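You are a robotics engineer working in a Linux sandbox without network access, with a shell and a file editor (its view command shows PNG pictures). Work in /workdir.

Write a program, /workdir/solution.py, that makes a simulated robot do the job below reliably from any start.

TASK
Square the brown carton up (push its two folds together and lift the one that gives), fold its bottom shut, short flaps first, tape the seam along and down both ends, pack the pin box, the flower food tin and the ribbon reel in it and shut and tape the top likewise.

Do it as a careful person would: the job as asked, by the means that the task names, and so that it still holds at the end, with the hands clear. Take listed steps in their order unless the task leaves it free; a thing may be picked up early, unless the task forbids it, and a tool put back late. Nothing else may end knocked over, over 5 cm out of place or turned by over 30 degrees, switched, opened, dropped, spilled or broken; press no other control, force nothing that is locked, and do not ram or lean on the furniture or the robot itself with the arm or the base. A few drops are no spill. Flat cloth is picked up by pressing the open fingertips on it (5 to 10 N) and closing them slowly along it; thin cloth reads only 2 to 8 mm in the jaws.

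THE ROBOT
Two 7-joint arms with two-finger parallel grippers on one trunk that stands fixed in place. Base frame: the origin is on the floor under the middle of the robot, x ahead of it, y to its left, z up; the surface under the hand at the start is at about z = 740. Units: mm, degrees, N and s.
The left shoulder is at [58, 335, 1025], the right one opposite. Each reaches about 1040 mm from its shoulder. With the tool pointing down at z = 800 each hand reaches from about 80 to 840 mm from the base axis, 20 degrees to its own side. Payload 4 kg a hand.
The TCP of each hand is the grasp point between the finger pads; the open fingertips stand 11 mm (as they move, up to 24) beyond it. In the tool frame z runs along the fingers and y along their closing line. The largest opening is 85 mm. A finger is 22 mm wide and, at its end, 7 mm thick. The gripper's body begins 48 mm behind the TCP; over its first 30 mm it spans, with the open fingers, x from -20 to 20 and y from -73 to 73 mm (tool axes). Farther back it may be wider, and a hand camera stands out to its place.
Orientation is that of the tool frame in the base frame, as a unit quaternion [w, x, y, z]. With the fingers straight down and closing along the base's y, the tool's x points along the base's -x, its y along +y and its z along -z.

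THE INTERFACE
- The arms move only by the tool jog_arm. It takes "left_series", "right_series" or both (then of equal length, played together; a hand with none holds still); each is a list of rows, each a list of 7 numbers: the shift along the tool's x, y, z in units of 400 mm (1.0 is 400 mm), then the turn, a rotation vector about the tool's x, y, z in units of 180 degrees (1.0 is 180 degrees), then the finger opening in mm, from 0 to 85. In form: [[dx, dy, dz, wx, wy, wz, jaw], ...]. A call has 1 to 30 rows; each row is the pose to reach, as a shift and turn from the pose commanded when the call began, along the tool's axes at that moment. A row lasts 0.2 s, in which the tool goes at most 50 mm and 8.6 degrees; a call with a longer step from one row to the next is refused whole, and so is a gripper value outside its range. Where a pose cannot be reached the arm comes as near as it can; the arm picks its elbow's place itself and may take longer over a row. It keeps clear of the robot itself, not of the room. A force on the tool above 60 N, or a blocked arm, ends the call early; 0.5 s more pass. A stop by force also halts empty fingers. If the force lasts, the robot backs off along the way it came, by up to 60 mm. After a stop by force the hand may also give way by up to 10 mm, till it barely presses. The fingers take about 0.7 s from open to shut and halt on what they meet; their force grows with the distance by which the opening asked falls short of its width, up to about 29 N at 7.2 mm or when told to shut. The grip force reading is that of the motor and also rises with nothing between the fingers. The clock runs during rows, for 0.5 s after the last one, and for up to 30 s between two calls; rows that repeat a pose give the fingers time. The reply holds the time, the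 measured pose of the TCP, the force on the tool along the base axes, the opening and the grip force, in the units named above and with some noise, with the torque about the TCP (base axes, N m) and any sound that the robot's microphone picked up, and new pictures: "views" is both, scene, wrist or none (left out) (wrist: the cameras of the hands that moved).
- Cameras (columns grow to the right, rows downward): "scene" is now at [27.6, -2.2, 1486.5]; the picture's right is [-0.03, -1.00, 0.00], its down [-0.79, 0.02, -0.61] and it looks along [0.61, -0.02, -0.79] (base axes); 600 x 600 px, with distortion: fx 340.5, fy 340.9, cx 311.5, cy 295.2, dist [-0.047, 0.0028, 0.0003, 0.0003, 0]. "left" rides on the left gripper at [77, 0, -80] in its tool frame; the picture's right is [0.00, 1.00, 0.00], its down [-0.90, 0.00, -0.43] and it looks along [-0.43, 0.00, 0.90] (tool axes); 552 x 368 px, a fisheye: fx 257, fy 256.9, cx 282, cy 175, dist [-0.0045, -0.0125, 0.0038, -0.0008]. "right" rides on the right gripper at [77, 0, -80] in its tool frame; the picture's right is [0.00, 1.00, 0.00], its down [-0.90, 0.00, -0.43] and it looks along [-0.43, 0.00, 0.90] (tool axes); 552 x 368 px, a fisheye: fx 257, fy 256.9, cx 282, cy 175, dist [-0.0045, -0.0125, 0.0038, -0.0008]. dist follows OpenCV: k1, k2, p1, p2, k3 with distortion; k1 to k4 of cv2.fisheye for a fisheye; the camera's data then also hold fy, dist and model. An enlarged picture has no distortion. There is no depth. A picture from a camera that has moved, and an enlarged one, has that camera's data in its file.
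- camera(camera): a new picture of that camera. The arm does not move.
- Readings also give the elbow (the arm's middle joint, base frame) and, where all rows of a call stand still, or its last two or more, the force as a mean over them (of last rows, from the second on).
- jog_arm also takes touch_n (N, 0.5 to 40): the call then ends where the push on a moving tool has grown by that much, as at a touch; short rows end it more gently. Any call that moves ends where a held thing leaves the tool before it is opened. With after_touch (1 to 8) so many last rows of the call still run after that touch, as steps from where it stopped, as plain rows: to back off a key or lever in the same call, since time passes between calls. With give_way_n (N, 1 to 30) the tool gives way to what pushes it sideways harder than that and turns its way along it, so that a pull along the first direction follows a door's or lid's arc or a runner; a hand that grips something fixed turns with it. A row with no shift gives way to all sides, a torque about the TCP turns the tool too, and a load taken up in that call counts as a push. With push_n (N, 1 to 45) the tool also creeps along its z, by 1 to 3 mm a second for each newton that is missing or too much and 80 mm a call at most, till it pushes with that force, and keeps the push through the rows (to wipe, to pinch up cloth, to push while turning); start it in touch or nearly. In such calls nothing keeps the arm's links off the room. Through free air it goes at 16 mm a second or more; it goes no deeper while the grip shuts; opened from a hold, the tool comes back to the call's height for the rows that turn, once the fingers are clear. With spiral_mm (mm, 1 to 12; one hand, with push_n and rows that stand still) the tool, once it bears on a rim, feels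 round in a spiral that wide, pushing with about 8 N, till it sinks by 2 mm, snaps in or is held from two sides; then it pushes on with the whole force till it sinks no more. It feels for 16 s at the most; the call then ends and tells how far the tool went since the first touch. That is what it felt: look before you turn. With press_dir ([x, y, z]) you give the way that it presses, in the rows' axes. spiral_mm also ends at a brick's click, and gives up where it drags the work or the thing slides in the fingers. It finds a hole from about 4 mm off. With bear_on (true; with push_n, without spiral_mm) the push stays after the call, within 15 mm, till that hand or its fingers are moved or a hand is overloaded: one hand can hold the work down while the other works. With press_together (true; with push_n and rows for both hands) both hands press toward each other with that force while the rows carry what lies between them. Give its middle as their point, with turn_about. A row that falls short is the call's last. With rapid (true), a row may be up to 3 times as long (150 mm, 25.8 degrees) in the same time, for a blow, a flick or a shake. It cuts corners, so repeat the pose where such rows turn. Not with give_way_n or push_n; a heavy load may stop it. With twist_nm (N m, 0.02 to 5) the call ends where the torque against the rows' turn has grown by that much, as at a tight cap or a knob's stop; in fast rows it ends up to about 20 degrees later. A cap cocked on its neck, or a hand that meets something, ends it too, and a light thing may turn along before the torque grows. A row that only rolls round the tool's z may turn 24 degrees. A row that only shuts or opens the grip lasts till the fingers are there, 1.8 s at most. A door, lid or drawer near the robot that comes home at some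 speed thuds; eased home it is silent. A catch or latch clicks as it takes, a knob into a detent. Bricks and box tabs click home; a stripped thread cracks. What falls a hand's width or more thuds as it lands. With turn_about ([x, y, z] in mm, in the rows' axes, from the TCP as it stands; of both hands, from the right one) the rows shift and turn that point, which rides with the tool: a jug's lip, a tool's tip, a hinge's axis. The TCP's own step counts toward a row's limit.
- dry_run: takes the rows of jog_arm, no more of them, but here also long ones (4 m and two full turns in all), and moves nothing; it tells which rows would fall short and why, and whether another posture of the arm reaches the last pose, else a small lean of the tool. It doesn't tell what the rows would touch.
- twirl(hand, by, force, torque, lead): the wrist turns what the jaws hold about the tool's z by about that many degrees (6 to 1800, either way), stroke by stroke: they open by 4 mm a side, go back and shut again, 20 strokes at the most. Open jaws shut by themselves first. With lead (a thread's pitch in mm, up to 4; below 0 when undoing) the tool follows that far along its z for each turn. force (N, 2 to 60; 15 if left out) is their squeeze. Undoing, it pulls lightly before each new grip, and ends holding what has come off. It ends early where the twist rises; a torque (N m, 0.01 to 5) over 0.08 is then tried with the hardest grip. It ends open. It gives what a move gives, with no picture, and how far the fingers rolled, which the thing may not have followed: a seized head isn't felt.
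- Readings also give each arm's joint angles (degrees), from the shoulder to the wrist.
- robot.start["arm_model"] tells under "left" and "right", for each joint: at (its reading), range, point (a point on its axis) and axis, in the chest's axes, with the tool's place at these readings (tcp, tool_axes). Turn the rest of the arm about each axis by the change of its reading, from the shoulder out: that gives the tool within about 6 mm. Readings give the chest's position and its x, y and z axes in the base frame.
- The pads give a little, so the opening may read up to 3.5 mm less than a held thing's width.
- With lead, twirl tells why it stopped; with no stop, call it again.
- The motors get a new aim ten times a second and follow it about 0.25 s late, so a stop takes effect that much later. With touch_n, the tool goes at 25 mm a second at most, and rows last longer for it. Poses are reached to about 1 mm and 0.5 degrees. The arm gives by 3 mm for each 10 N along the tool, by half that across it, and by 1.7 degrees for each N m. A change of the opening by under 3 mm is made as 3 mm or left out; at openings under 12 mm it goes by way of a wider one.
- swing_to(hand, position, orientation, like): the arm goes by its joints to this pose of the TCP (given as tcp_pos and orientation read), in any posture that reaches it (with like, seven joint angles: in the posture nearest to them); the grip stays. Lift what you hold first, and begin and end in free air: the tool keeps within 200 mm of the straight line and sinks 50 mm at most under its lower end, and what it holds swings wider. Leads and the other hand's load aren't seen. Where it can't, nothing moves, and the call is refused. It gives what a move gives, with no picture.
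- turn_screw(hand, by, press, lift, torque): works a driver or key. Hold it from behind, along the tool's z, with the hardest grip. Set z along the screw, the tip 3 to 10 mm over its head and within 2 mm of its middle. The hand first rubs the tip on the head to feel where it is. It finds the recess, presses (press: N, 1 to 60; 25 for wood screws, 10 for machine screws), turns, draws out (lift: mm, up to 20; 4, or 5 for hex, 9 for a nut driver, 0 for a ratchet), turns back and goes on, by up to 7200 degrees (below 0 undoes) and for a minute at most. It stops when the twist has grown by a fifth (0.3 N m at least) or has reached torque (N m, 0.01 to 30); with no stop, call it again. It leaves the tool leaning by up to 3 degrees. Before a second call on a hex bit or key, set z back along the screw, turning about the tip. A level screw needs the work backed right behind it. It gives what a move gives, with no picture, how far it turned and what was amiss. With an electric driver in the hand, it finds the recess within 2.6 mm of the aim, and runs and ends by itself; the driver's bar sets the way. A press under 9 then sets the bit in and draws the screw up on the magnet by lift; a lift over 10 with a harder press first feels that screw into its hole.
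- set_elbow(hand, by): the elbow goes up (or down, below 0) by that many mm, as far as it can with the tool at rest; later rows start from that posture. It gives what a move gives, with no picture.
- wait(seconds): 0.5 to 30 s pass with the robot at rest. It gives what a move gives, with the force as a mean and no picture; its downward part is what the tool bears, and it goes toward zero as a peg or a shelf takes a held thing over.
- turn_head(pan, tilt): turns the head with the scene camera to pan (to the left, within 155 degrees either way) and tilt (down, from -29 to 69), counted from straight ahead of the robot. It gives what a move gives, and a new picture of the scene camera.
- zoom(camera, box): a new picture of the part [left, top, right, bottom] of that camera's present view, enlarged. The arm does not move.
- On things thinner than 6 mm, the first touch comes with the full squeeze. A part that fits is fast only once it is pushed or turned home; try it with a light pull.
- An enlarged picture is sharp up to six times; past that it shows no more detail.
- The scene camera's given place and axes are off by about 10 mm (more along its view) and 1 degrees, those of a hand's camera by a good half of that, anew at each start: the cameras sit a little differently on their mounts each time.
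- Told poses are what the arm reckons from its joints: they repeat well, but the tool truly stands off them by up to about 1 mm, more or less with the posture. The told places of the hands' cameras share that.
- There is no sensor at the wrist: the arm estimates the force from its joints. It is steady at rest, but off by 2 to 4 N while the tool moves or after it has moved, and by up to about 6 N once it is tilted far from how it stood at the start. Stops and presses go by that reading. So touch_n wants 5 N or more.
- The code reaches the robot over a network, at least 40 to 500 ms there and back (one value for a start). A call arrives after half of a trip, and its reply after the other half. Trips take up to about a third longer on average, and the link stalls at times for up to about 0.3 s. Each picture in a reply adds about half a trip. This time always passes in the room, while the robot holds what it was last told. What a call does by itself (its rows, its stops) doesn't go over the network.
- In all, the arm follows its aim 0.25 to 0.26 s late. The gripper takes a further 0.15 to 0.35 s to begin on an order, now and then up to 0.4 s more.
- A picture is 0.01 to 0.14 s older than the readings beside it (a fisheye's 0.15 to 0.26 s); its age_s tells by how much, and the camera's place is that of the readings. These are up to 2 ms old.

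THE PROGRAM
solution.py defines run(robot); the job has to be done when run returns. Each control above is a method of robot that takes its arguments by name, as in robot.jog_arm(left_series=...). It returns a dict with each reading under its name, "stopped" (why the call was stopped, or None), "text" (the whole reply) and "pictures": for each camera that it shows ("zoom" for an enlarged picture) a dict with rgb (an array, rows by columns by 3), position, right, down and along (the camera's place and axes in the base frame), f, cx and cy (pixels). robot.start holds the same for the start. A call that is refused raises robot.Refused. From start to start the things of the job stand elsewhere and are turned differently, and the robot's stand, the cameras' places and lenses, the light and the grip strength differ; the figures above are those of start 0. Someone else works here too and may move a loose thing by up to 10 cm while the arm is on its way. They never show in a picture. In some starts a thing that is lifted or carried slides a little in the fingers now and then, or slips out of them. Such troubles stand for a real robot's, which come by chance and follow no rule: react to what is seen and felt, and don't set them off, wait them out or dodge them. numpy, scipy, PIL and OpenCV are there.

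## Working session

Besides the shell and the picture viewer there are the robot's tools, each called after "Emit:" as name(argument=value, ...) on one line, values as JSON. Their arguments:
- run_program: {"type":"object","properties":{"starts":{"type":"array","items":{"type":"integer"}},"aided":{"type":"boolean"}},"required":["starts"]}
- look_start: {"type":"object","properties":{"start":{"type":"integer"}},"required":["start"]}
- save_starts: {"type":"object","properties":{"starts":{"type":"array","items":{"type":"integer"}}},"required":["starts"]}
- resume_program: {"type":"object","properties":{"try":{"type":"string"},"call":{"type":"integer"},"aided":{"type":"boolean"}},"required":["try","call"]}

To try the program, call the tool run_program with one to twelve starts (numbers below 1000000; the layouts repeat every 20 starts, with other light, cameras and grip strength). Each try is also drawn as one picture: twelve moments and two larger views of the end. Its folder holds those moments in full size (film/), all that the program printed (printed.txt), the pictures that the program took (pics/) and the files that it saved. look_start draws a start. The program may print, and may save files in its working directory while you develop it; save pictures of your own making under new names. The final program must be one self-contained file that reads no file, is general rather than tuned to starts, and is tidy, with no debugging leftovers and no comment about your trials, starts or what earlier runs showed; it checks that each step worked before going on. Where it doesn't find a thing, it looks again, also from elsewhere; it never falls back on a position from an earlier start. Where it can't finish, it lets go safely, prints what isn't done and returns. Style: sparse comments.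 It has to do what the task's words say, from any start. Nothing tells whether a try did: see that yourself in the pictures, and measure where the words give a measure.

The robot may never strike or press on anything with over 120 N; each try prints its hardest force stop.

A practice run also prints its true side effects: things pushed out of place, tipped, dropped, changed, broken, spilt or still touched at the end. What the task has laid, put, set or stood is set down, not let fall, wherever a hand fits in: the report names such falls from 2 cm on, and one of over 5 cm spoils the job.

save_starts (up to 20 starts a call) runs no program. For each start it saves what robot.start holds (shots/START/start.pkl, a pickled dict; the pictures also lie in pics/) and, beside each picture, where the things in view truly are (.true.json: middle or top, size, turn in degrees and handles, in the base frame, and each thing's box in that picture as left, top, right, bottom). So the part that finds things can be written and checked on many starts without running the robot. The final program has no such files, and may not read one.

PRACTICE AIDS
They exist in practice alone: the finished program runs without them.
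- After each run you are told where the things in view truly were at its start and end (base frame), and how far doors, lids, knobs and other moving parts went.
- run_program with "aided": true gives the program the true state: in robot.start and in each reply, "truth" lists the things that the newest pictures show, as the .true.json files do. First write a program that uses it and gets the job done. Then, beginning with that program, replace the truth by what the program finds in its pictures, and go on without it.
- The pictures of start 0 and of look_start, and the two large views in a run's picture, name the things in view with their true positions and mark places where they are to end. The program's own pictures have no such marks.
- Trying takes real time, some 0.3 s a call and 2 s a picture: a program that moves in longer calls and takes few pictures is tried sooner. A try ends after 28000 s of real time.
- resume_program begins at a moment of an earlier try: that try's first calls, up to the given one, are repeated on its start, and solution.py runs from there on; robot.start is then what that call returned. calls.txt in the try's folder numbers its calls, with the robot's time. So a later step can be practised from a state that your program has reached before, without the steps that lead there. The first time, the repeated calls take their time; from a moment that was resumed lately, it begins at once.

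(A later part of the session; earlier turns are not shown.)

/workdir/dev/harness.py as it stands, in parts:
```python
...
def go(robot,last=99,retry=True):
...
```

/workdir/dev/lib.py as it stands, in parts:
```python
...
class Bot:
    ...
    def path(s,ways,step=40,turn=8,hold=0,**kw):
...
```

Emit:
run_program(starts=[24,2], aided=true)

```text
start 24: the program ran to its end; ended at 791 s after 494 calls; force stops 0; side effects: ribbon reel was dropped, not set down; pin box was dropped, not set down; food tin was dropped, not set down; pin box was let fall 18 cm into its place; flower food tin was let fall 20 cm into its place; ribbon reel was let fall 19 cm into its place; picture: runs/061_start24/film.png
truly, at the start (base frame, mm): brown carton middle [580.0, -61.0, 742.0], turned -106.0 degrees; pin box middle [610.0, 143.0, 754.0], turned 65.0 degrees; brown carton inside top [538.0, -48.0, 813.0], turned -106.0 degrees; flower food tin middle [468.0, 168.0, 760.0], turned -161.0 degrees; ribbon reel middle [742.0, 213.0, 755.0], turned -147.0 degrees; brown carton back wall middle [542.0, -195.0, 751.0], turned to 178.0 degrees (shut 90.0, open 0.0); brown carton back bottom flap middle [459.0, -171.0, 751.0], turned to 0.0 degrees (shut 90.0, open 0.0); brown carton back top flap middle [625.0, -219.0, 751.0], turned to 0.0 degrees (shut 90.0, open 0.0); brown carton front bottom flap middle [498.0, -37.0, 742.0], turned to 0.0 degrees (shut 90.0, open 0.0); brown carton left wall middle [589.0, -32.0, 748.0], turned to 2.0 degrees (shut 90.0, open 0.0); brown carton left bottom flap middle [510.0, -9.0, 748.0], turned to 0.0 degrees (shut 90.0, open 0.0); brown carton front top flap middle [663.0, -84.0, 742.0], turned to 0.0 degrees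 (shut 90.0, open 0.0); brown carton left top flap middle [668.0, -54.0, 748.0], turned to 0.0 degrees (shut 90.0, open 0.0); red tape gun middle [565.0, -409.0, 769.0], turned 15.0 degrees; carton leaflet middle [906.0, -133.0, 873.0], turned -101.0 degrees
truly, at the end (base frame, mm): brown carton middle [580.0, -61.0, 742.0], turned -106.0 degrees; pin box middle [571.0, 212.0, 754.0], turned 55.0 degrees; brown carton inside top [538.0, -48.0, 813.0], turned -106.0 degrees; flower food tin middle [497.0, 165.0, 760.0], turned 168.0 degrees; ribbon reel middle [670.0, 250.0, 755.0], turned -167.0 degrees; red tape gun middle [565.0, -409.0, 769.0], turned 15.0 degrees; orange napkin middle [474.0, -663.0, 760.0], its own corners [[500.0, -689.0, 745.0], [548.0, -729.0, 751.0], [410.0, -687.0, 753.0], [406.0, -595.0, 744.0]], 16% lying open; square dish middle [482.0, -660.0, 755.0], turned -90.0 degrees; brown carton right wall middle [533.0, -224.0, 744.0], turned to 2.0 degrees (shut 90.0, open 0.0); brown carton right bottom flap middle [454.0, -201.0, 744.0], turned to -0.0 degrees (shut 90.0, open 0.0); brown carton back wall middle [542.0, -195.0, 751.0], turned to 178.0 degrees (shut 90.0, open 0.0); brown carton right top flap middle [613.0, -247.0, 744.0], turned to -0.0 degrees (shut 90.0, open 0.0); brown carton back bottom flap middle [459.0, -171.0, 751.0], turned to 0.0 degrees (shut 90.0, open 0.0); brown carton back top flap middle [625.0, -219.0, 751.0], turned to 0.0 degrees (shut 90.0, open 0.0); taped posy middle [569.0, 675.0, 795.0], turned 90.0 degrees
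truly, parts that move: brown carton back wall turns from 90 (shut) to 0 (open) degrees: 178 at the start, 178 to 178 on the way, 178 at the end; brown carton back bottom flap turns from 90 (shut) to 0 (open) degrees: 0 at the start, 0 to 0 on the way, 0 at the end; brown carton back top flap turns from 90 (shut) to 0 (open) degrees: 0 at the start, 0 to 0 on the way, 0 at the end; brown carton front bottom flap turns from 90 (shut) to 0 (open) degrees: 0 at the start, 0 to 0 on the way, 0 at the end; brown carton left wall turns from 90 (shut) to 0 (open) degrees: 2 at the start, 2 to 2 on the way, 2 at the end; brown carton left bottom flap turns from 90 (shut) to 0 (open) degrees: 0 at the start, 0 to 0 on the way, 0 at the end; brown carton front top flap turns from 90 (shut) to 0 (open) degrees: 0 at the start, 0 to 0 on the way, 0 at the end; brown carton left top flap turns from 90 (shut) to 0 (open) degrees: 0 at the start, 0 to 0 on the way, 0 at the end
== end t=17.2 real=70
flower food tin 30/20 tilt 0 moved 14 z12; 30/20 tilt 0 moved 12 z15; 55/20 tilt 0 moved 8 z18; 55/20 tilt 0 moved 33 z21; 55/45 tilt 0 moved 18 z24; 55/45 tilt 0 moved 12 z27; the flower food tin is not in the finger; 55/45 tilt 0 moved 88 z30; 120/30 tilt 0 moved 12 z33; 200/30 tilt 0 moved 25 z36; 200/30 tilt 0 moved 38 z39
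ribbon reel 30/20 tilt 0 moved 5 z42; 30/20 tilt 0 moved 7 z45; 55/20 tilt 0 moved 4 z48; 55/20 tilt 0 moved 0 z51; 55/45 tilt 0 moved 1 z54; 55/45 tilt 0 moved 5 z57; 55/45 tilt 0 moved 14 z60; 120/30 tilt 0 moved 22 z63; 200/30 tilt 0 moved 27 z66; 200/30 tilt 0 moved 36 z69
pin box 30/20 tilt 0 moved 4 z72; 30/20 tilt 0 moved 10 z75; 55/20 tilt 0 moved 3 z78; 55/20 tilt 0 moved 5 z81; 55/45 tilt 0 moved 28 z84; 55/45 tilt 0 moved 18 z87; 55/45 tilt 0 moved 17 z90; 120/30 tilt 0 moved 7 z93; 200/30 tilt 0 moved 15 z96; 200/30 tilt 0 moved 20 z99

start 2: the program crashed; ended at 744 s after 414 calls; force stops 0; side effects: pin box is still touched; food tin was dropped, not set down; ribbon reel was dropped, not set down; pin box was let fall 5 cm into its place; flower food tin was let fall 20 cm into its place; ribbon reel was let fall 20 cm into its place; picture: runs/061_start2/film.png
truly, at the start (base frame, mm): brown carton middle [565.0, -100.0, 742.0], turned -99.0 degrees; pin box middle [639.0, 122.0, 754.0], turned 135.0 degrees; brown carton inside top [521.0, -94.0, 813.0], turned -99.0 degrees; flower food tin middle [490.0, 107.0, 760.0], turned -126.0 degrees; ribbon reel middle [401.0, 127.0, 755.0], turned 130.0 degrees; brown carton left bottom flap middle [488.0, -58.0, 748.0], turned to 0.0 degrees (shut 90.0, open 0.0); brown carton back bottom flap middle [459.0, -226.0, 751.0], turned to 0.0 degrees (shut 90.0, open 0.0); brown carton back wall middle [544.0, -239.0, 751.0], turned to 178.0 degrees (shut 90.0, open 0.0); brown carton left wall middle [570.0, -70.0, 748.0], turned to 2.0 degrees (shut 90.0, open 0.0); brown carton front bottom flap middle [480.0, -87.0, 742.0], turned to 0.0 degrees (shut 90.0, open 0.0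); brown carton back top flap middle [630.0, -251.0, 751.0], turned to 0.0 degrees (shut 90.0, open 0.0); brown carton left top flap middle [651.0, -83.0, 748.0], turned to 0.0 degrees (shut 90.0, open 0.0); red tape gun middle [536.0, -480.0, 769.0], turned 8.0 degrees; brown carton front top flap middle [650.0, -113.0, 742.0], turned to 0.0 degrees (shut 90.0, open 0.0); carton leaflet middle [836.0, -218.0, 873.0], turned -86.0 degrees
truly, at the end (base frame, mm): brown carton middle [565.0, -100.0, 742.0], turned -99.0 degrees; pin box middle [686.0, 126.0, 808.0], turned 149.0 degrees; brown carton inside top [521.0, -94.0, 813.0], turned -99.0 degrees; flower food tin middle [529.0, 230.0, 760.0], turned -94.0 degrees; ribbon reel middle [476.0, 224.0, 755.0], turned 95.0 degrees; brown carton left top flap middle [651.0, -83.0, 748.0], turned to 0.0 degrees (shut 90.0, open 0.0); brown carton left wall middle [570.0, -70.0, 748.0], turned to 2.0 degrees (shut 90.0, open 0.0); brown carton front top flap middle [650.0, -113.0, 742.0], turned to 0.0 degrees (shut 90.0, open 0.0); brown carton left bottom flap middle [488.0, -58.0, 748.0], turned to 0.0 degrees (shut 90.0, open 0.0); brown carton front bottom flap middle [480.0, -87.0, 742.0], turned to 0.0 degrees (shut 90.0, open 0.0); red tape gun middle [536.0, -480.0, 769.0], turned 8.0 degrees; carton leaflet middle [836.0, -218.0, 873.0], turned -86.0 degrees; brown carton right bottom flap middle [458.0, -256.0, 744.0], turned to -0.0 degrees (shut 90.0, open 0.0); brown carton back top flap middle [630.0, -251.0, 751.0], turned to 0.0 degrees (shut 90.0, open 0.0); brown carton back bottom flap middle [459.0, -226.0, 751.0], turned to 0.0 degrees (shut 90.0, open 0.0); orange napkin middle [424.0, -713.0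, 760.0], its own corners [[451.0, -738.0, 745.0], [498.0, -779.0, 751.0], [360.0, -736.0, 753.0], [357.0, -645.0, 744.0]], 16% lying open
truly, parts that move: brown carton left bottom flap turns from 90 (shut) to 0 (open) degrees: 0 at the start, 0 to 0 on the way, 0 at the end; brown carton back bottom flap turns from 90 (shut) to 0 (open) degrees: 0 at the start, 0 to 0 on the way, 0 at the end; brown carton back wall turns from 90 (shut) to 0 (open) degrees: 178 at the start, 178 to 178 on the way, 178 at the end; brown carton left wall turns from 90 (shut) to 0 (open) degrees: 2 at the start, 2 to 2 on the way, 2 at the end; brown carton front bottom flap turns from 90 (shut) to 0 (open) degrees: 0 at the start, 0 to 0 on the way, 0 at the end; brown carton back top flap turns from 90 (shut) to 0 (open) degrees: 0 at the start, 0 to 0 on the way, 0 at the end; brown carton left top flap turns from 90 (shut) to 0 (open) degrees: 0 at the start, 0 to 0 on the way, 0 at the end; brown carton front top flap turns from 90 (shut) to 0 (open) degrees: 0 at the start, 0 to 0 on the way, 0 at the end
== end t=18.5 real=80
flower food tin 30/20 tilt 0 moved 1 z12; 30/20 tilt 0 moved 4 z15; 55/20 tilt 0 moved 20 z18; 55/20 tilt 0 moved 32 z21; 55/45 tilt 0 moved 4 z24; 55/45 tilt 0 moved 47 z27; 55/45 tilt 0 moved 9 z30; 120/30 tilt 0 moved 29 z33; 200/30 tilt 0 moved 6 z36; 200/30 tilt 0 moved 19 z39
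ribbon reel 30/20 tilt 0 moved 4 z42; it slipped out of the fingers; 30/20 tilt 0 moved 4 z48; 55/20 tilt 0 moved 8 z54; 55/20 tilt 0 moved 15 z57; 55/45 tilt 0 moved 6 z60; 55/45 tilt 0 moved 30 z66; 55/45 tilt 0 moved 5 z72; 120/30 tilt 0 moved 24 z75; 200/30 tilt 0 moved 17 z78; 200/30 tilt 0 moved 30 z81
Traceback (most recent call last):
  File "solution.py", line 14, in run
    a.move({'left':[rows[0]]}); a.carrying.clear(); a.play({'left':rows})
  File "/workdir/dev/prog.py", line 620, in move
    return self.play({hand: poses[1:] + poses[-1:] * hold for hand, poses in rows.items()}, **options)
  File "/workdir/dev/prog.py", line 581, in play
    self.reply = self.robot.jog_arm(**options, **{
  File "/workdir/dev/harness.py", line 29, in call
    if 'out of reach' in ex or (r['stopped'] and 'left the tool' not in ex): print('   ![%.0f] %s %s'%(s.t,who[-1],ex[:330]),flush=True)
IndexError: list index out of range
```

```bash
cd /workdir; sed -i "s/print('   !\[%.0f\] %s %s'%(s.t,who\[-1\],ex\[:330\])/print('   ![%.0f] %s %s'%(s.t,who[-1:],ex[:330])/" dev/harness.py; cat > dev/stub.py <<'EOF'
import sys; sys.path.insert(0,'/workdir/dev')
from harness import *
def run(robot): go(robot)
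EOF
cp dev/stub.py solution.py
```

```text
(no output)
```

Emit:
run_program(starts=[24,41,45,46,49,51], aided=true)

```text
start 24: the program ran to its end; ended at 813 s after 350 calls; force stops 0; side effects: none; picture: runs/062_start24/film.png
truly, at the start (base frame, mm): brown carton middle [580.0, -61.0, 742.0], turned -106.0 degrees; pin box middle [610.0, 143.0, 754.0], turned 65.0 degrees; brown carton inside top [538.0, -48.0, 813.0], turned -106.0 degrees; flower food tin middle [468.0, 168.0, 760.0], turned -161.0 degrees; ribbon reel middle [742.0, 213.0, 755.0], turned -147.0 degrees; brown carton back wall middle [542.0, -195.0, 751.0], turned to 178.0 degrees (shut 90.0, open 0.0); brown carton back bottom flap middle [459.0, -171.0, 751.0], turned to 0.0 degrees (shut 90.0, open 0.0); brown carton back top flap middle [625.0, -219.0, 751.0], turned to 0.0 degrees (shut 90.0, open 0.0); brown carton front bottom flap middle [498.0, -37.0, 742.0], turned to 0.0 degrees (shut 90.0, open 0.0); brown carton left wall middle [589.0, -32.0, 748.0], turned to 2.0 degrees (shut 90.0, open 0.0); brown carton left bottom flap middle [510.0, -9.0, 748.0], turned to 0.0 degrees (shut 90.0, open 0.0); brown carton front top flap middle [663.0, -84.0, 742.0], turned to 0.0 degrees (shut 90.0, open 0.0); brown carton left top flap middle [668.0, -54.0, 748.0], turned to 0.0 degrees (shut 90.0, open 0.0); red tape gun middle [565.0, -409.0, 769.0], turned 15.0 degrees; carton leaflet middle [906.0, -133.0, 873.0], turned -101.0 degrees
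truly, at the end (base frame, mm): brown carton middle [526.0, -205.0, 792.0], turned -170.0 degrees; pin box middle [454.0, -146.0, 761.0], turned 10.0 degrees; brown carton inside top [513.0, -135.0, 748.0], turned -170.0 degrees; flower food tin middle [522.0, -134.0, 765.0], turned -150.0 degrees; ribbon reel middle [581.0, -123.0, 762.0], turned -138.0 degrees; red tape gun middle [560.0, -417.0, 769.0], turned 15.0 degrees; orange napkin middle [474.0, -663.0, 760.0], its own corners [[500.0, -689.0, 745.0], [548.0, -729.0, 751.0], [410.0, -687.0, 753.0], [406.0, -595.0, 744.0]], 16% lying open; brown carton front top flap middle [520.0, -170.0, 843.0], turned to 90.2 degrees (shut 90.0, open 0.0); square dish middle [482.0, -660.0, 755.0], turned -90.0 degrees; brown carton right top flap middle [446.0, -146.0, 839.0], turned to 90.3 degrees (shut 90.0, open 0.0); brown carton right wall middle [411.0, -153.0, 792.0], turned to 88.1 degrees (shut 90.0, open 0.0); brown carton back top flap middle [503.0, -100.0, 843.0], turned to 90.4 degrees (shut 90.0, open 0.0); brown carton left top flap middle [576.0, -124.0, 839.0], turned to 90.2 degrees (shut 90.0, open 0.0); brown carton front bottom flap middle [520.0, -170.0, 742.0], turned to 90.0 degrees (shut 90.0, open 0.0); taped posy middle [569.0, 675.0, 795.0], turned 90.0 degrees
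truly, parts that move: brown carton back wall turns from 90 (shut) to 0 (open) degrees: 178 at the start, 45 to 178 on the way, 91.8 at the end; brown carton back bottom flap turns from 90 (shut) to 0 (open) degrees: 0 at the start, 0 to 90.5 on the way, 90 at the end; brown carton back top flap turns from 90 (shut) to 0 (open) degrees: 0 at the start, -0.5 to 90.4 on the way, 90.4 at the end; brown carton front bottom flap turns from 90 (shut) to 0 (open) degrees: 0 at the start, 0 to 90.3 on the way, 90 at the end; brown carton left wall turns from 90 (shut) to 0 (open) degrees: 2 at the start, 2 to 135 on the way, 88.1 at the end; brown carton left bottom flap turns from 90 (shut) to 0 (open) degrees: 0 at the start, 0 to 140.9 on the way, 89.7 at the end; brown carton front top flap turns from 90 (shut) to 0 (open) degrees: 0 at the start, -0.2 to 90.3 on the way, 90.2 at the end; brown carton left top flap turns from 90 (shut) to 0 (open) degrees: 0 at the start, 0 to 146.8 on the way, 90.2 at the end
== end t=812.7 real=1469

start 41: the program ran to its end; ended at 876 s after 368 calls; force stops 0; side effects: none; picture: runs/062_start41/film.png
truly, at the start (base frame, mm): brown carton middle [632.0, -116.0, 742.0], turned -107.0 degrees; pin box middle [611.0, 165.0, 754.0], turned 25.0 degrees; brown carton inside top [589.0, -103.0, 813.0], turned -107.0 degrees; flower food tin middle [639.0, 52.0, 760.0], turned -78.0 degrees; ribbon reel middle [517.0, 134.0, 755.0], turned 102.0 degrees; brown carton back bottom flap middle [509.0, -225.0, 751.0], turned to 0.0 degrees (shut 90.0, open 0.0); brown carton back wall middle [591.0, -250.0, 751.0], turned to 178.0 degrees (shut 90.0, open 0.0); brown carton front bottom flap middle [549.0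, -91.0, 742.0], turned to 0.0 degrees (shut 90.0, open 0.0); brown carton back top flap middle [674.0, -275.0, 751.0], turned to 0.0 degrees (shut 90.0, open 0.0); brown carton left bottom flap middle [562.0, -64.0, 748.0], turned to 0.0 degrees (shut 90.0, open 0.0); red tape gun middle [583.0, -467.0, 769.0], turned 24.0 degrees; brown carton left wall middle [641.0, -87.0, 748.0], turned to 2.0 degrees (shut 90.0, open 0.0); brown carton front top flap middle [715.0, -141.0, 742.0], turned to 0.0 degrees (shut 90.0, open 0.0); brown carton left top flap middle [719.0, -111.0, 748.0], turned to 0.0 degrees (shut 90.0, open 0.0); carton leaflet middle [890.0, -253.0, 873.0], turned -96.0 degrees
truly, at the end (base frame, mm): brown carton middle [532.0, -189.0, 792.0], turned -165.0 degrees; pin box middle [455.0, -135.0, 761.0], turned 14.0 degrees; brown carton inside top [514.0, -119.0, 748.0], turned -165.0 degrees; flower food tin middle [521.0, -122.0, 765.0], turned -65.0 degrees; ribbon reel middle [578.0, -107.0, 762.0], turned 115.0 degrees; red tape gun middle [557.0, -259.0, 769.0], turned -158.0 degrees; brown carton front top flap middle [525.0, -164.0, 868.0], turned to 45.3 degrees (shut 90.0, open 0.0); brown carton right top flap middle [446.0, -135.0, 839.0], turned to 90.3 degrees (shut 90.0, open 0.0); orange napkin middle [474.0, -713.0, 760.0], its own corners [[501.0, -738.0, 745.0], [548.0, -779.0, 751.0], [410.0, -736.0, 753.0], [407.0, -645.0, 744.0]], 16% lying open; square dish middle [482.0, -710.0, 755.0], turned -90.0 degrees; taped posy middle [569.0, 626.0, 795.0], turned 90.0 degrees; brown carton right wall middle [412.0, -146.0, 792.0], turned to 87.2 degrees (shut 90.0, open 0.0); brown carton back top flap middle [496.0, -76.0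, 868.0], turned to 44.7 degrees (shut 90.0, open 0.0); short dinner candle middle [637.0, 625.0, 810.0], turned 90.0 degrees; brown carton left top flap middle [575.0, -105.0, 839.0], turned to 89.7 degrees (shut 90.0, open 0.0)
truly, parts that move: brown carton back bottom flap turns from 90 (shut) to 0 (open) degrees: 0 at the start, 0 to 90.4 on the way, 90 at the end; brown carton back wall turns from 90 (shut) to 0 (open) degrees: 178 at the start, 45 to 178 on the way, 92.8 at the end; brown carton front bottom flap turns from 90 (shut) to 0 (open) degrees: 0 at the start, -0.2 to 90.3 on the way, 90 at the end; brown carton back top flap turns from 90 (shut) to 0 (open) degrees: 0 at the start, -1 to 89.1 on the way, 44.7 at the end; brown carton left bottom flap turns from 90 (shut) to 0 (open) degrees: 0 at the start, 0 to 152.3 on the way, 89.7 at the end; brown carton left wall turns from 90 (shut) to 0 (open) degrees: 2 at the start, 2 to 135 on the way, 87.2 at the end; brown carton front top flap turns from 90 (shut) to 0 (open) degrees: 0 at the start, -0.2 to 89.9 on the way, 45.3 at the end; brown carton left top flap turns from 90 (shut) to 0 (open) degrees: 0 at the start, 0 to 149.3 on the way, 89.7 at the end
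Trying to pack the pin box: it slipped out of the fingers
Trying to tape the top: it slipped out of the fingers
Trying to tape the top: the fingers met the tape gun
Trying to tape the top: the fingers met the tape gun
Trying to tape the top: the fingers met the tape gun
Not done: step 13 tape the top

start 45: the program ran to its end; ended at 857 s after 378 calls; force stops 0; side effects: none; picture: runs/062_start45/film.png
truly, at the start (base frame, mm): brown carton middle [517.0, -116.0, 742.0], turned -70.0 degrees; pin box middle [727.0, -40.0, 754.0], turned 148.0 degrees; brown carton inside top [475.0, -132.0, 813.0], turned -70.0 degrees; flower food tin middle [593.0, 137.0, 760.0], turned 48.0 degrees; ribbon reel middle [460.0, 128.0, 755.0], turned 172.0 degrees; brown carton back wall middle [565.0, -247.0, 751.0], turned to 178.0 degrees (shut 90.0, open 0.0); brown carton back bottom flap middle [484.0, -277.0, 751.0], turned to 0.0 degrees (shut 90.0, open 0.0); brown carton back top flap middle [646.0, -217.0, 751.0], turned to 0.0 degrees (shut 90.0, open 0.0); brown carton front bottom flap middle [436.0, -146.0, 742.0], turned to 0.0 degrees (shut 90.0, open 0.0); brown carton left wall middle [506.0, -88.0, 748.0], turned to 2.0 degrees (shut 90.0, open 0.0); brown carton left bottom flap middle [429.0, -117.0, 748.0], turned to 0.0 degrees (shut 90.0, open 0.0); brown carton front top flap middle [598.0, -86.0, 742.0], turned to 0.0 degrees (shut 90.0, open 0.0); brown carton left top flap middle [583.0, -59.0, 748.0], turned to 0.0 degrees (shut 90.0, open 0.0); red tape gun middle [688.0, -515.0, 769.0], turned -3.0 degrees; carton leaflet middle [899.0, -185.0, 873.0], turned -87.0 degrees
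truly, at the end (base frame, mm): brown carton middle [531.0, -205.0, 792.0], turned -170.0 degrees; pin box middle [459.0, -146.0, 761.0], turned 9.0 degrees; brown carton inside top [518.0, -134.0, 748.0], turned -170.0 degrees; flower food tin middle [528.0, -132.0, 766.0], turned 58.0 degrees; ribbon reel middle [586.0, -124.0, 762.0], turned -178.0 degrees; taped posy middle [569.0, 575.0, 795.0], turned 90.0 degrees; brown carton front top flap middle [524.0, -170.0, 843.0], turned to 90.3 degrees (shut 90.0, open 0.0); brown carton right top flap middle [449.0, -145.0, 838.0], turned to 91.3 degrees (shut 90.0, open 0.0); red tape gun middle [668.0, -519.0, 769.0], turned -4.0 degrees; short dinner candle middle [637.0, 575.0, 810.0], turned 90.0 degrees; brown carton right wall middle [414.0, -153.0, 792.0], turned to 87.3 degrees (shut 90.0, open 0.0); brown carton back top flap middle [505.0, -100.0, 843.0], turned to 90.4 degrees (shut 90.0, open 0.0); orange napkin middle [474.0, -763.0, 760.0], its own corners [[500.0, -789.0, 745.0], [548.0, -829.0, 751.0], [410.0, -787.0, 753.0], [406.0, -695.0, 744.0]], 16% lying open; brown carton left top flap middle [580.0, -125.0, 839.0], turned to 90.3 degrees (shut 90.0, open 0.0); square dish middle [482.0, -760.0, 755.0], turned -90.0 degrees; candle holder block middle [637.0, 575.0, 755.0], turned -90.0 degrees
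truly, parts that move: brown carton back wall turns from 90 (shut) to 0 (open) degrees: 178 at the start, 45 to 178 on the way, 92.7 at the end; brown carton back bottom flap turns from 90 (shut) to 0 (open) degrees: 0 at the start, 0 to 90.4 on the way, 90 at the end; brown carton back top flap turns from 90 (shut) to 0 (open) degrees: 0 at the start, -1 to 90.4 on the way, 90.4 at the end; brown carton front bottom flap turns from 90 (shut) to 0 (open) degrees: 0 at the start, 0 to 90.4 on the way, 90 at the end; brown carton left wall turns from 90 (shut) to 0 (open) degrees: 2 at the start, 2 to 135 on the way, 87.3 at the end; brown carton left bottom flap turns from 90 (shut) to 0 (open) degrees: 0 at the start, 0 to 151.8 on the way, 89.7 at the end; brown carton front top flap turns from 90 (shut) to 0 (open) degrees: 0 at the start, -0.1 to 90.4 on the way, 90.3 at the end; brown carton left top flap turns from 90 (shut) to 0 (open) degrees: 0 at the start, 0 to 147.8 on the way, 90.3 at the end
Trying to pack the ribbon reel: the ribbon reel is not in the fingers
== end t=856.8 real=1576

start 46: the program ran to its end; ended at 46 s after 43 calls; force stops 0; side effects: none; picture: runs/062_start46/film.png
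truly, at the start (base frame, mm): brown carton middle [445.0, 37.0, 742.0], turned -86.0 degrees; pin box middle [654.0, 214.0, 754.0], turned 95.0 degrees; brown carton inside top [401.0, 34.0, 813.0], turned -86.0 degrees; flower food tin middle [455.0, 216.0, 760.0], turned -168.0 degrees; ribbon reel middle [576.0, 235.0, 755.0], turned -167.0 degrees; brown carton back bottom flap middle [367.0, -108.0, 751.0], turned to 0.0 degrees (shut 90.0, open 0.0); brown carton back wall middle [454.0, -102.0, 751.0], turned to 178.0 degrees (shut 90.0, open 0.0); brown carton front bottom flap middle [359.0, 32.0, 742.0], turned to 0.0 degrees (shut 90.0, open 0.0); brown carton left bottom flap middle [361.0, 62.0, 748.0], turned to 0.0 degrees (shut 90.0, open 0.0); brown carton left wall middle [443.0, 67.0, 748.0], turned to 2.0 degrees (shut 90.0, open 0.0); brown carton back top flap middle [540.0, -97.0, 751.0], turned to 0.0 degrees (shut 90.0, open 0.0); brown carton front top flap middle [531.0, 42.0, 742.0], turned to 0.0 degrees (shut 90.0, open 0.0); brown carton left top flap middle [525.0, 72.0, 748.0], turned to 0.0 degrees (shut 90.0, open 0.0); carton leaflet middle [832.0, 67.0, 873.0], turned -94.0 degrees; taped posy middle [519.0, 725.0, 795.0], turned 90.0 degrees; short dinner candle middle [587.0, 725.0, 810.0], turned 90.0 degrees
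truly, at the end (base frame, mm): brown carton middle [445.0, 37.0, 742.0], turned -86.0 degrees; pin box middle [654.0, 214.0, 754.0], turned 95.0 degrees; brown carton inside top [401.0, 34.0, 813.0], turned -86.0 degrees; flower food tin middle [455.0, 216.0, 760.0], turned -168.0 degrees; ribbon reel middle [576.0, 235.0, 755.0], turned -167.0 degrees; brown carton left bottom flap middle [361.0, 62.0, 748.0], turned to 0.0 degrees (shut 90.0, open 0.0); brown carton left wall middle [443.0, 67.0, 748.0], turned to 2.0 degrees (shut 90.0, open 0.0); brown carton front bottom flap middle [359.0, 32.0, 742.0], turned to 0.0 degrees (shut 90.0, open 0.0); brown carton left top flap middle [525.0, 72.0, 748.0], turned to 0.0 degrees (shut 90.0, open 0.0); brown carton front top flap middle [531.0, 42.0, 742.0], turned to 0.0 degrees (shut 90.0, open 0.0); orange napkin middle [424.0, -613.0, 760.0], its own corners [[450.0, -639.0, 745.0], [498.0, -679.0, 751.0], [360.0, -637.0, 753.0], [356.0, -545.0, 744.0]], 16% lying open; red tape gun middle [565.0, -381.0, 769.0], turned 0.0 degrees; square dish middle [432.0, -610.0, 755.0], turned -90.0 degrees; brown carton back bottom flap middle [367.0, -108.0, 751.0], turned to 0.0 degrees (shut 90.0, open 0.0); brown carton back wall middle [454.0, -102.0, 751.0], turned to 178.0 degrees (shut 90.0, open 0.0); brown carton back top flap middle [540.0, -97.0, 751.0], turned to 0.0 degrees (shut 90.0, open 0.0)
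truly, parts that move: brown carton back bottom flap turns from 90 (shut) to 0 (open) degrees: 0 at the start, 0 to 0 on the way, 0 at the end; brown carton back wall turns from 90 (shut) to 0 (open) degrees: 178 at the start, 178 to 178 on the way, 178 at the end; brown carton front bottom flap turns from 90 (shut) to 0 (open) degrees: 0 at the start, 0 to 0 on the way, 0 at the end; brown carton left bottom flap turns from 90 (shut) to 0 (open) degrees: 0 at the start, 0 to 0 on the way, 0 at the end; brown carton left wall turns from 90 (shut) to 0 (open) degrees: 2 at the start, 2 to 2 on the way, 2 at the end; brown carton back top flap turns from 90 (shut) to 0 (open) degrees: 0 at the start, 0 to 0 on the way, 0 at the end; brown carton front top flap turns from 90 (shut) to 0 (open) degrees: 0 at the start, 0 to 0 on the way, 0 at the end; brown carton left top flap turns from 90 (shut) to 0 (open) degrees: 0 at the start, 0 to 0 on the way, 0 at the end
Trying to find the things: a pose is out of reach
Trying to find the things: a pose is out of reach
Trying to find the things: a pose is out of reach
Trying to find the things: a pose is out of reach
Not done: step 1 find the things
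Trying to let go: a pose is out of reach
Trying to let go: a pose is out of reach
Trying to let go: a pose is out of reach
Trying to let go: a pose is out of reach

start 49: the program ran to its end; ended at 863 s after 373 calls; force stops 0; side effects: none; picture: runs/062_start49/film.png
truly, at the start (base frame, mm): brown carton middle [482.0, -47.0, 742.0], turned -107.0 degrees; pin box middle [618.0, 125.0, 754.0], turned -50.0 degrees; brown carton inside top [439.0, -34.0, 813.0], turned -107.0 degrees; flower food tin middle [466.0, 131.0, 760.0], turned 83.0 degrees; ribbon reel middle [374.0, 197.0, 755.0], turned -62.0 degrees; brown carton back top flap middle [523.0, -206.0, 751.0], turned to 0.0 degrees (shut 90.0, open 0.0); brown carton back wall middle [440.0, -181.0, 751.0], turned to 178.0 degrees (shut 90.0, open 0.0); brown carton back bottom flap middle [358.0, -156.0, 751.0], turned to 0.0 degrees (shut 90.0, open 0.0); brown carton front top flap middle [564.0, -72.0, 742.0], turned to 0.0 degrees (shut 90.0, open 0.0); brown carton left top flap middle [569.0, -42.0, 748.0], turned to 0.0 degrees (shut 90.0, open 0.0); brown carton left wall middle [490.0, -18.0, 748.0], turned to 2.0 degrees (shut 90.0, open 0.0); red tape gun middle [499.0, -430.0, 769.0], turned 12.0 degrees; brown carton left bottom flap middle [412.0, 6.0, 748.0], turned to 0.0 degrees (shut 90.0, open 0.0); brown carton front bottom flap middle [399.0, -22.0, 742.0], turned to 0.0 degrees (shut 90.0, open 0.0); carton leaflet middle [845.0, -109.0, 873.0], turned -92.0 degrees
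truly, at the end (base frame, mm): brown carton middle [523.0, -205.0, 792.0], turned -170.0 degrees; pin box middle [451.0, -145.0, 761.0], turned 10.0 degrees; brown carton inside top [511.0, -135.0, 748.0], turned -170.0 degrees; flower food tin middle [519.0, -134.0, 765.0], turned 91.0 degrees; ribbon reel middle [581.0, -123.0, 762.0], turned -82.0 degrees; red tape gun middle [491.0, -434.0, 769.0], turned 12.0 degrees; orange napkin middle [424.0, -663.0, 760.0], its own corners [[451.0, -688.0, 745.0], [498.0, -729.0, 751.0], [360.0, -686.0, 753.0], [357.0, -595.0, 744.0]], 16% lying open; square dish middle [432.0, -660.0, 755.0], turned -90.0 degrees; brown carton front top flap middle [517.0, -170.0, 843.0], turned to 90.2 degrees (shut 90.0, open 0.0); brown carton right top flap middle [444.0, -146.0, 839.0], turned to 90.0 degrees (shut 90.0, open 0.0); brown carton right wall middle [409.0, -153.0, 792.0], turned to 88.3 degrees (shut 90.0, open 0.0); red rose middle [624.0, -615.0, 754.0], turned -63.0 degrees; brown carton back top flap middle [501.0, -100.0, 843.0], turned to 90.3 degrees (shut 90.0, open 0.0); brown carton left top flap middle [574.0, -124.0, 839.0], turned to 90.2 degrees (shut 90.0, open 0.0); taped posy middle [519.0, 676.0, 795.0], turned 90.0 degrees; brown carton front bottom flap middle [517.0, -170.0, 742.0], turned to 90.0 degrees (shut 90.0, open 0.0)
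truly, parts that move: brown carton back top flap turns from 90 (shut) to 0 (open) degrees: 0 at the start, -0.8 to 90.4 on the way, 90.3 at the end; brown carton back wall turns from 90 (shut) to 0 (open) degrees: 178 at the start, 45 to 178 on the way, 91.7 at the end; brown carton back bottom flap turns from 90 (shut) to 0 (open) degrees: 0 at the start, 0 to 90.4 on the way, 90 at the end; brown carton front top flap turns from 90 (shut) to 0 (open) degrees: 0 at the start, -0.1 to 90.3 on the way, 90.2 at the end; brown carton left top flap turns from 90 (shut) to 0 (open) degrees: 0 at the start, 0 to 149.6 on the way, 90.2 at the end; brown carton left wall turns from 90 (shut) to 0 (open) degrees: 2 at the start, 2 to 135 on the way, 88.3 at the end; brown carton left bottom flap turns from 90 (shut) to 0 (open) degrees: 0 at the start, 0 to 141.3 on the way, 89.7 at the end; brown carton front bottom flap turns from 90 (shut) to 0 (open) degrees: 0 at the start, 0 to 90.4 on the way, 90 at the end
== end t=863.0 real=1539

start 51: the program ran to its end; ended at 912 s after 380 calls; force stops 0; side effects: none; picture: runs/062_start51/film.png
truly, at the start (base frame, mm): brown carton middle [549.0, -88.0, 742.0], turned -72.0 degrees; pin box middle [716.0, 137.0, 754.0], turned 4.0 degrees; brown carton inside top [506.0, -102.0, 813.0], turned -72.0 degrees; flower food tin middle [725.0, 14.0, 760.0], turned -149.0 degrees; ribbon reel middle [479.0, 129.0, 755.0], turned -138.0 degrees; brown carton back bottom flap middle [509.0, -248.0, 751.0], turned to 0.0 degrees (shut 90.0, open 0.0); brown carton back wall middle [591.0, -222.0, 751.0], turned to 178.0 degrees (shut 90.0, open 0.0); brown carton front bottom flap middle [466.0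, -115.0, 742.0], turned to 0.0 degrees (shut 90.0, open 0.0); brown carton left bottom flap middle [461.0, -85.0, 748.0], turned to 0.0 degrees (shut 90.0, open 0.0); brown carton left wall middle [539.0, -60.0, 748.0], turned to 2.0 degrees (shut 90.0, open 0.0); brown carton back top flap middle [673.0, -196.0, 751.0], turned to 0.0 degrees (shut 90.0, open 0.0); brown carton left top flap middle [618.0, -35.0, 748.0], turned to 0.0 degrees (shut 90.0, open 0.0); brown carton front top flap middle [631.0, -62.0, 742.0], turned to 0.0 degrees (shut 90.0, open 0.0); red tape gun middle [602.0, -517.0, 769.0], turned 29.0 degrees; carton leaflet middle [892.0, -167.0, 873.0], turned -86.0 degrees
truly, at the end (base frame, mm): brown carton middle [519.0, -191.0, 792.0], turned -170.0 degrees; pin box middle [446.0, -130.0, 761.0], turned -170.0 degrees; brown carton inside top [507.0, -120.0, 748.0], turned -170.0 degrees; flower food tin middle [514.0, -119.0, 765.0], turned -125.0 degrees; ribbon reel middle [573.0, -110.0, 762.0], turned -127.0 degrees; red tape gun middle [592.0, -528.0, 769.0], turned 29.0 degrees; taped posy middle [569.0, 576.0, 795.0], turned 90.0 degrees; brown carton front top flap middle [513.0, -156.0, 843.0], turned to 90.2 degrees (shut 90.0, open 0.0); brown carton right top flap middle [438.0, -130.0, 839.0], turned to 90.0 degrees (shut 90.0, open 0.0); short dinner candle middle [637.0, 575.0, 810.0], turned 90.0 degrees; brown carton right wall middle [403.0, -138.0, 792.0], turned to 87.2 degrees (shut 90.0, open 0.0); orange napkin middle [474.0, -763.0, 760.0], its own corners [[501.0, -788.0, 745.0], [548.0, -829.0, 751.0], [410.0, -786.0, 753.0], [407.0, -695.0, 744.0]], 16% lying open; square dish middle [482.0, -760.0, 755.0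], turned -90.0 degrees; brown carton left top flap middle [569.0, -111.0, 839.0], turned to 90.2 degrees (shut 90.0, open 0.0); brown carton back top flap middle [494.0, -86.0, 843.0], turned to 90.3 degrees (shut 90.0, open 0.0); candle holder block middle [637.0, 575.0, 755.0], turned -90.0 degrees
truly, parts that move: brown carton back bottom flap turns from 90 (shut) to 0 (open) degrees: 0 at the start, 0 to 90.4 on the way, 90 at the end; brown carton back wall turns from 90 (shut) to 0 (open) degrees: 178 at the start, 45 to 178 on the way, 92.8 at the end; brown carton front bottom flap turns from 90 (shut) to 0 (open) degrees: 0 at the start, 0 to 90.3 on the way, 90 at the end; brown carton left bottom flap turns from 90 (shut) to 0 (open) degrees: 0 at the start, 0 to 145.3 on the way, 89.7 at the end; brown carton left wall turns from 90 (shut) to 0 (open) degrees: 2 at the start, 2 to 135 on the way, 87.2 at the end; brown carton back top flap turns from 90 (shut) to 0 (open) degrees: 0 at the start, -0.4 to 90.4 on the way, 90.3 at the end; brown carton left top flap turns from 90 (shut) to 0 (open) degrees: 0 at the start, 0 to 149.5 on the way, 90.2 at the end; brown carton front top flap turns from 90 (shut) to 0 (open) degrees: 0 at the start, -0.2 to 90.3 on the way, 90.2 at the end
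Trying to tape the bottom: it slipped out of the fingers
Trying to tape the top: the tape gun is not where it was
== end t=911.8 real=1632
```

```bash
cd /workdir/runs; head -12 062_start46/moves.txt | cut -c1-420; head -12 062_start46/log.txt | cut -c1-400
```

```text
[7.2] calibrate:797>fly:634 | l15 [440 40 1100] F[-1.2 2.8 0.2] M[23 -9 1] w58.5 q[16 30 26 122 -92 99 -163] | r15 [440 -260 1100] F[0.9 -0.4 0.6] M[6 25 7] w58.5 q[-85 64 -95 115 -9 42 131]
[9.6] calibrate:797>fly:634 | l8 [580 40 880] F[-1.8 1.2 1.3] M[36 -26 20] w58.5 q[6 68 13 91 -97 97 -160] | r8 [580 -261 880] F[3.1 -0.2 1.3] M[-12 16 56] w58.5 q[-61 90 -74 90 2 48 145]
[11.7] calibrate:797>fly:634 | l7 [400 40 880] F[0.1 1.4 0.7] M[36 -20 -10] w58.5 q[7 64 13 126 -92 98 -140] | r7 [399 -260 880] F[2.5 -0.2 0.8] M[11 21 42] w58.1 q[-80 83 -68 121 3 38 139]
[16.0] park:787>fly:634 | l20 [406 95 913] F[-1.2 0.2 1.5] M[35 -27 -6] w58.5 q[16 49 36 129 -84 97 -176] | r20 [406 -300 917] F[0.4 -0.5 -0.2] M[16 11 1] w58.5 q[-78 60 -66 118 -8 44 118] !! left hand out of reach, approached as far as the arm can: row 4 (row 4: joint 7 at its end (1 is at the shoulder); short by 7.0 mm and 3.0 degrees)
[16.8] let_go:1553>grip:655 | l1 [406 94 913] F[-1.5 0.6 1.7] M[37 -27 -5] w58.5 q[16 49 35 129 -84 97 -176]
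[17.6] let_go:1553>grip:655 | r1 [406 -300 917] F[0.4 0.4 -0.1] M[7 8 0] w58.5 q[-78 60 -66 118 -8 44 118]
[19.0] attempt:1593>let_go:1556 | l9 [404 105 935] F[-0.3 0.8 2.2] M[43 -31 -14] w58.5 q[28 56 60 129 -83 118 -176] | r9 [404 -308 957] F[1.8 -1. 0.2] M[7 13 17] w58.5 q[-81 55 -70 116 -10 50 116] !! left hand out of reach, approached as far as the arm can: row 3 (row 3: joint 6, 7 at its end (1 is at the shoulder); short by 18.0 mm and 0.0 degrees)
[20.1] attempt:1593>let_go:1559 | l2 [404 120 935] F[-0.2 0.3 0.3] M[23 -39 4] w58.5 q[24 54 56 128 -81 115 -175] | r2 [404 -380 957] F[2.3 0.6 1. ] M[-14 32 38] w58.1 q[-85 57 -67 107 -7 62 118]
[20.9] park:787>fly:634 | l16 [404 122 937] F[0.2 0.7 0.8] M[31 -26 -4] w58.5 q[26 55 60 128 -81 117 -175] | r16 [406 -385 962] F[1.3 -0.1 1.1] M[-8 19 17] w58.1 q[-84 52 -66 106 -8 63 112] !! left hand out of reach, approached as far as the arm can: row 1 (row 1: joint 6, 7 at its end (1 is at the shoulder); short by 13.0 mm and 6.0 degrees)
[21.7] let_go:1553>grip:655 | l1 [404 123 936] F[0.1 0.3 2. ] M[47 -29 -5] w58.5 q[26 56 60 128 -81 117 -175]
[22.5] let_go:1553>grip:655 | r1 [406 -385 963] F[0.8 0.4 2.1] M[-22 16 12] w58.5 q[-84 52 -66 106 -8 63 112]
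[23.5] attempt:1593>let_go:1556 | l7 [402 134 950] F[0.5 1.4 -0.1] M[11 -12 -19] w58.5 q[24 53 61 128 -78 117 -176] | r7 [404 -393 985] F[1.1 0.6 2.7] M[-22 8 6] w58.5 q[-86 50 -67 104 -9 67 112] !! left hand out of reach, approached as far as the arm can: row 2 (row 2: joint 6, 7 at its end (1 is at the shoulder); short by 10.0 mm and 0.0 degrees)
== 0 calibrate the camera  t=1.3 real=0
  mount [-4.7  1.3  7.7  0.2  0.4 -0.6]
== 1 find the things  t=11.7 real=19
   ![16] ['fly:634'] left hand out of reach, approached as far as the arm can: row 4 (row 4: joint 7 at its end (1 is at the shoulder); short by 7.0 mm and 3.0 degrees)
   !! [16.0] ('a pose is out of reach',) @ attempt:1596 > survey:803 > park:787 > fly:634 > move:620 > play:603
Trying to find the things: a pose is out of reach
   ![19] ['let_go:1556'] left hand out of reach, approached as far as the arm can: row 3 (row 3: joint 6, 7 at its end (1 is at the shoulder); short by 18.0 mm and 0.0 degrees)
   !! [19.0] ('a pose is out of reach',) @ attempt:1593 > let_go:1556 > move:620 > play:603
   ![21] ['fly:634'] left hand out of reach, approached as far as the arm can: row 1 (row 1: joint 6, 7 at its end (1 is at the shoulder); short by 13.0 mm and 6.0 degrees)
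   !! [20.9] ('a pose is out of reach',) @ attempt:1593 > let_go:1563 > park:787 > fly:634 > move:620 > play:603
Trying to find the things: a pose is out of reach
   ![24] ['let_go:1556'] left hand out of reach, approached as far as the arm can: row 2 (row 2: joint 6, 7 at its end (1 is at the shoulder); short by 10.0 mm and 0.0 degrees)
```

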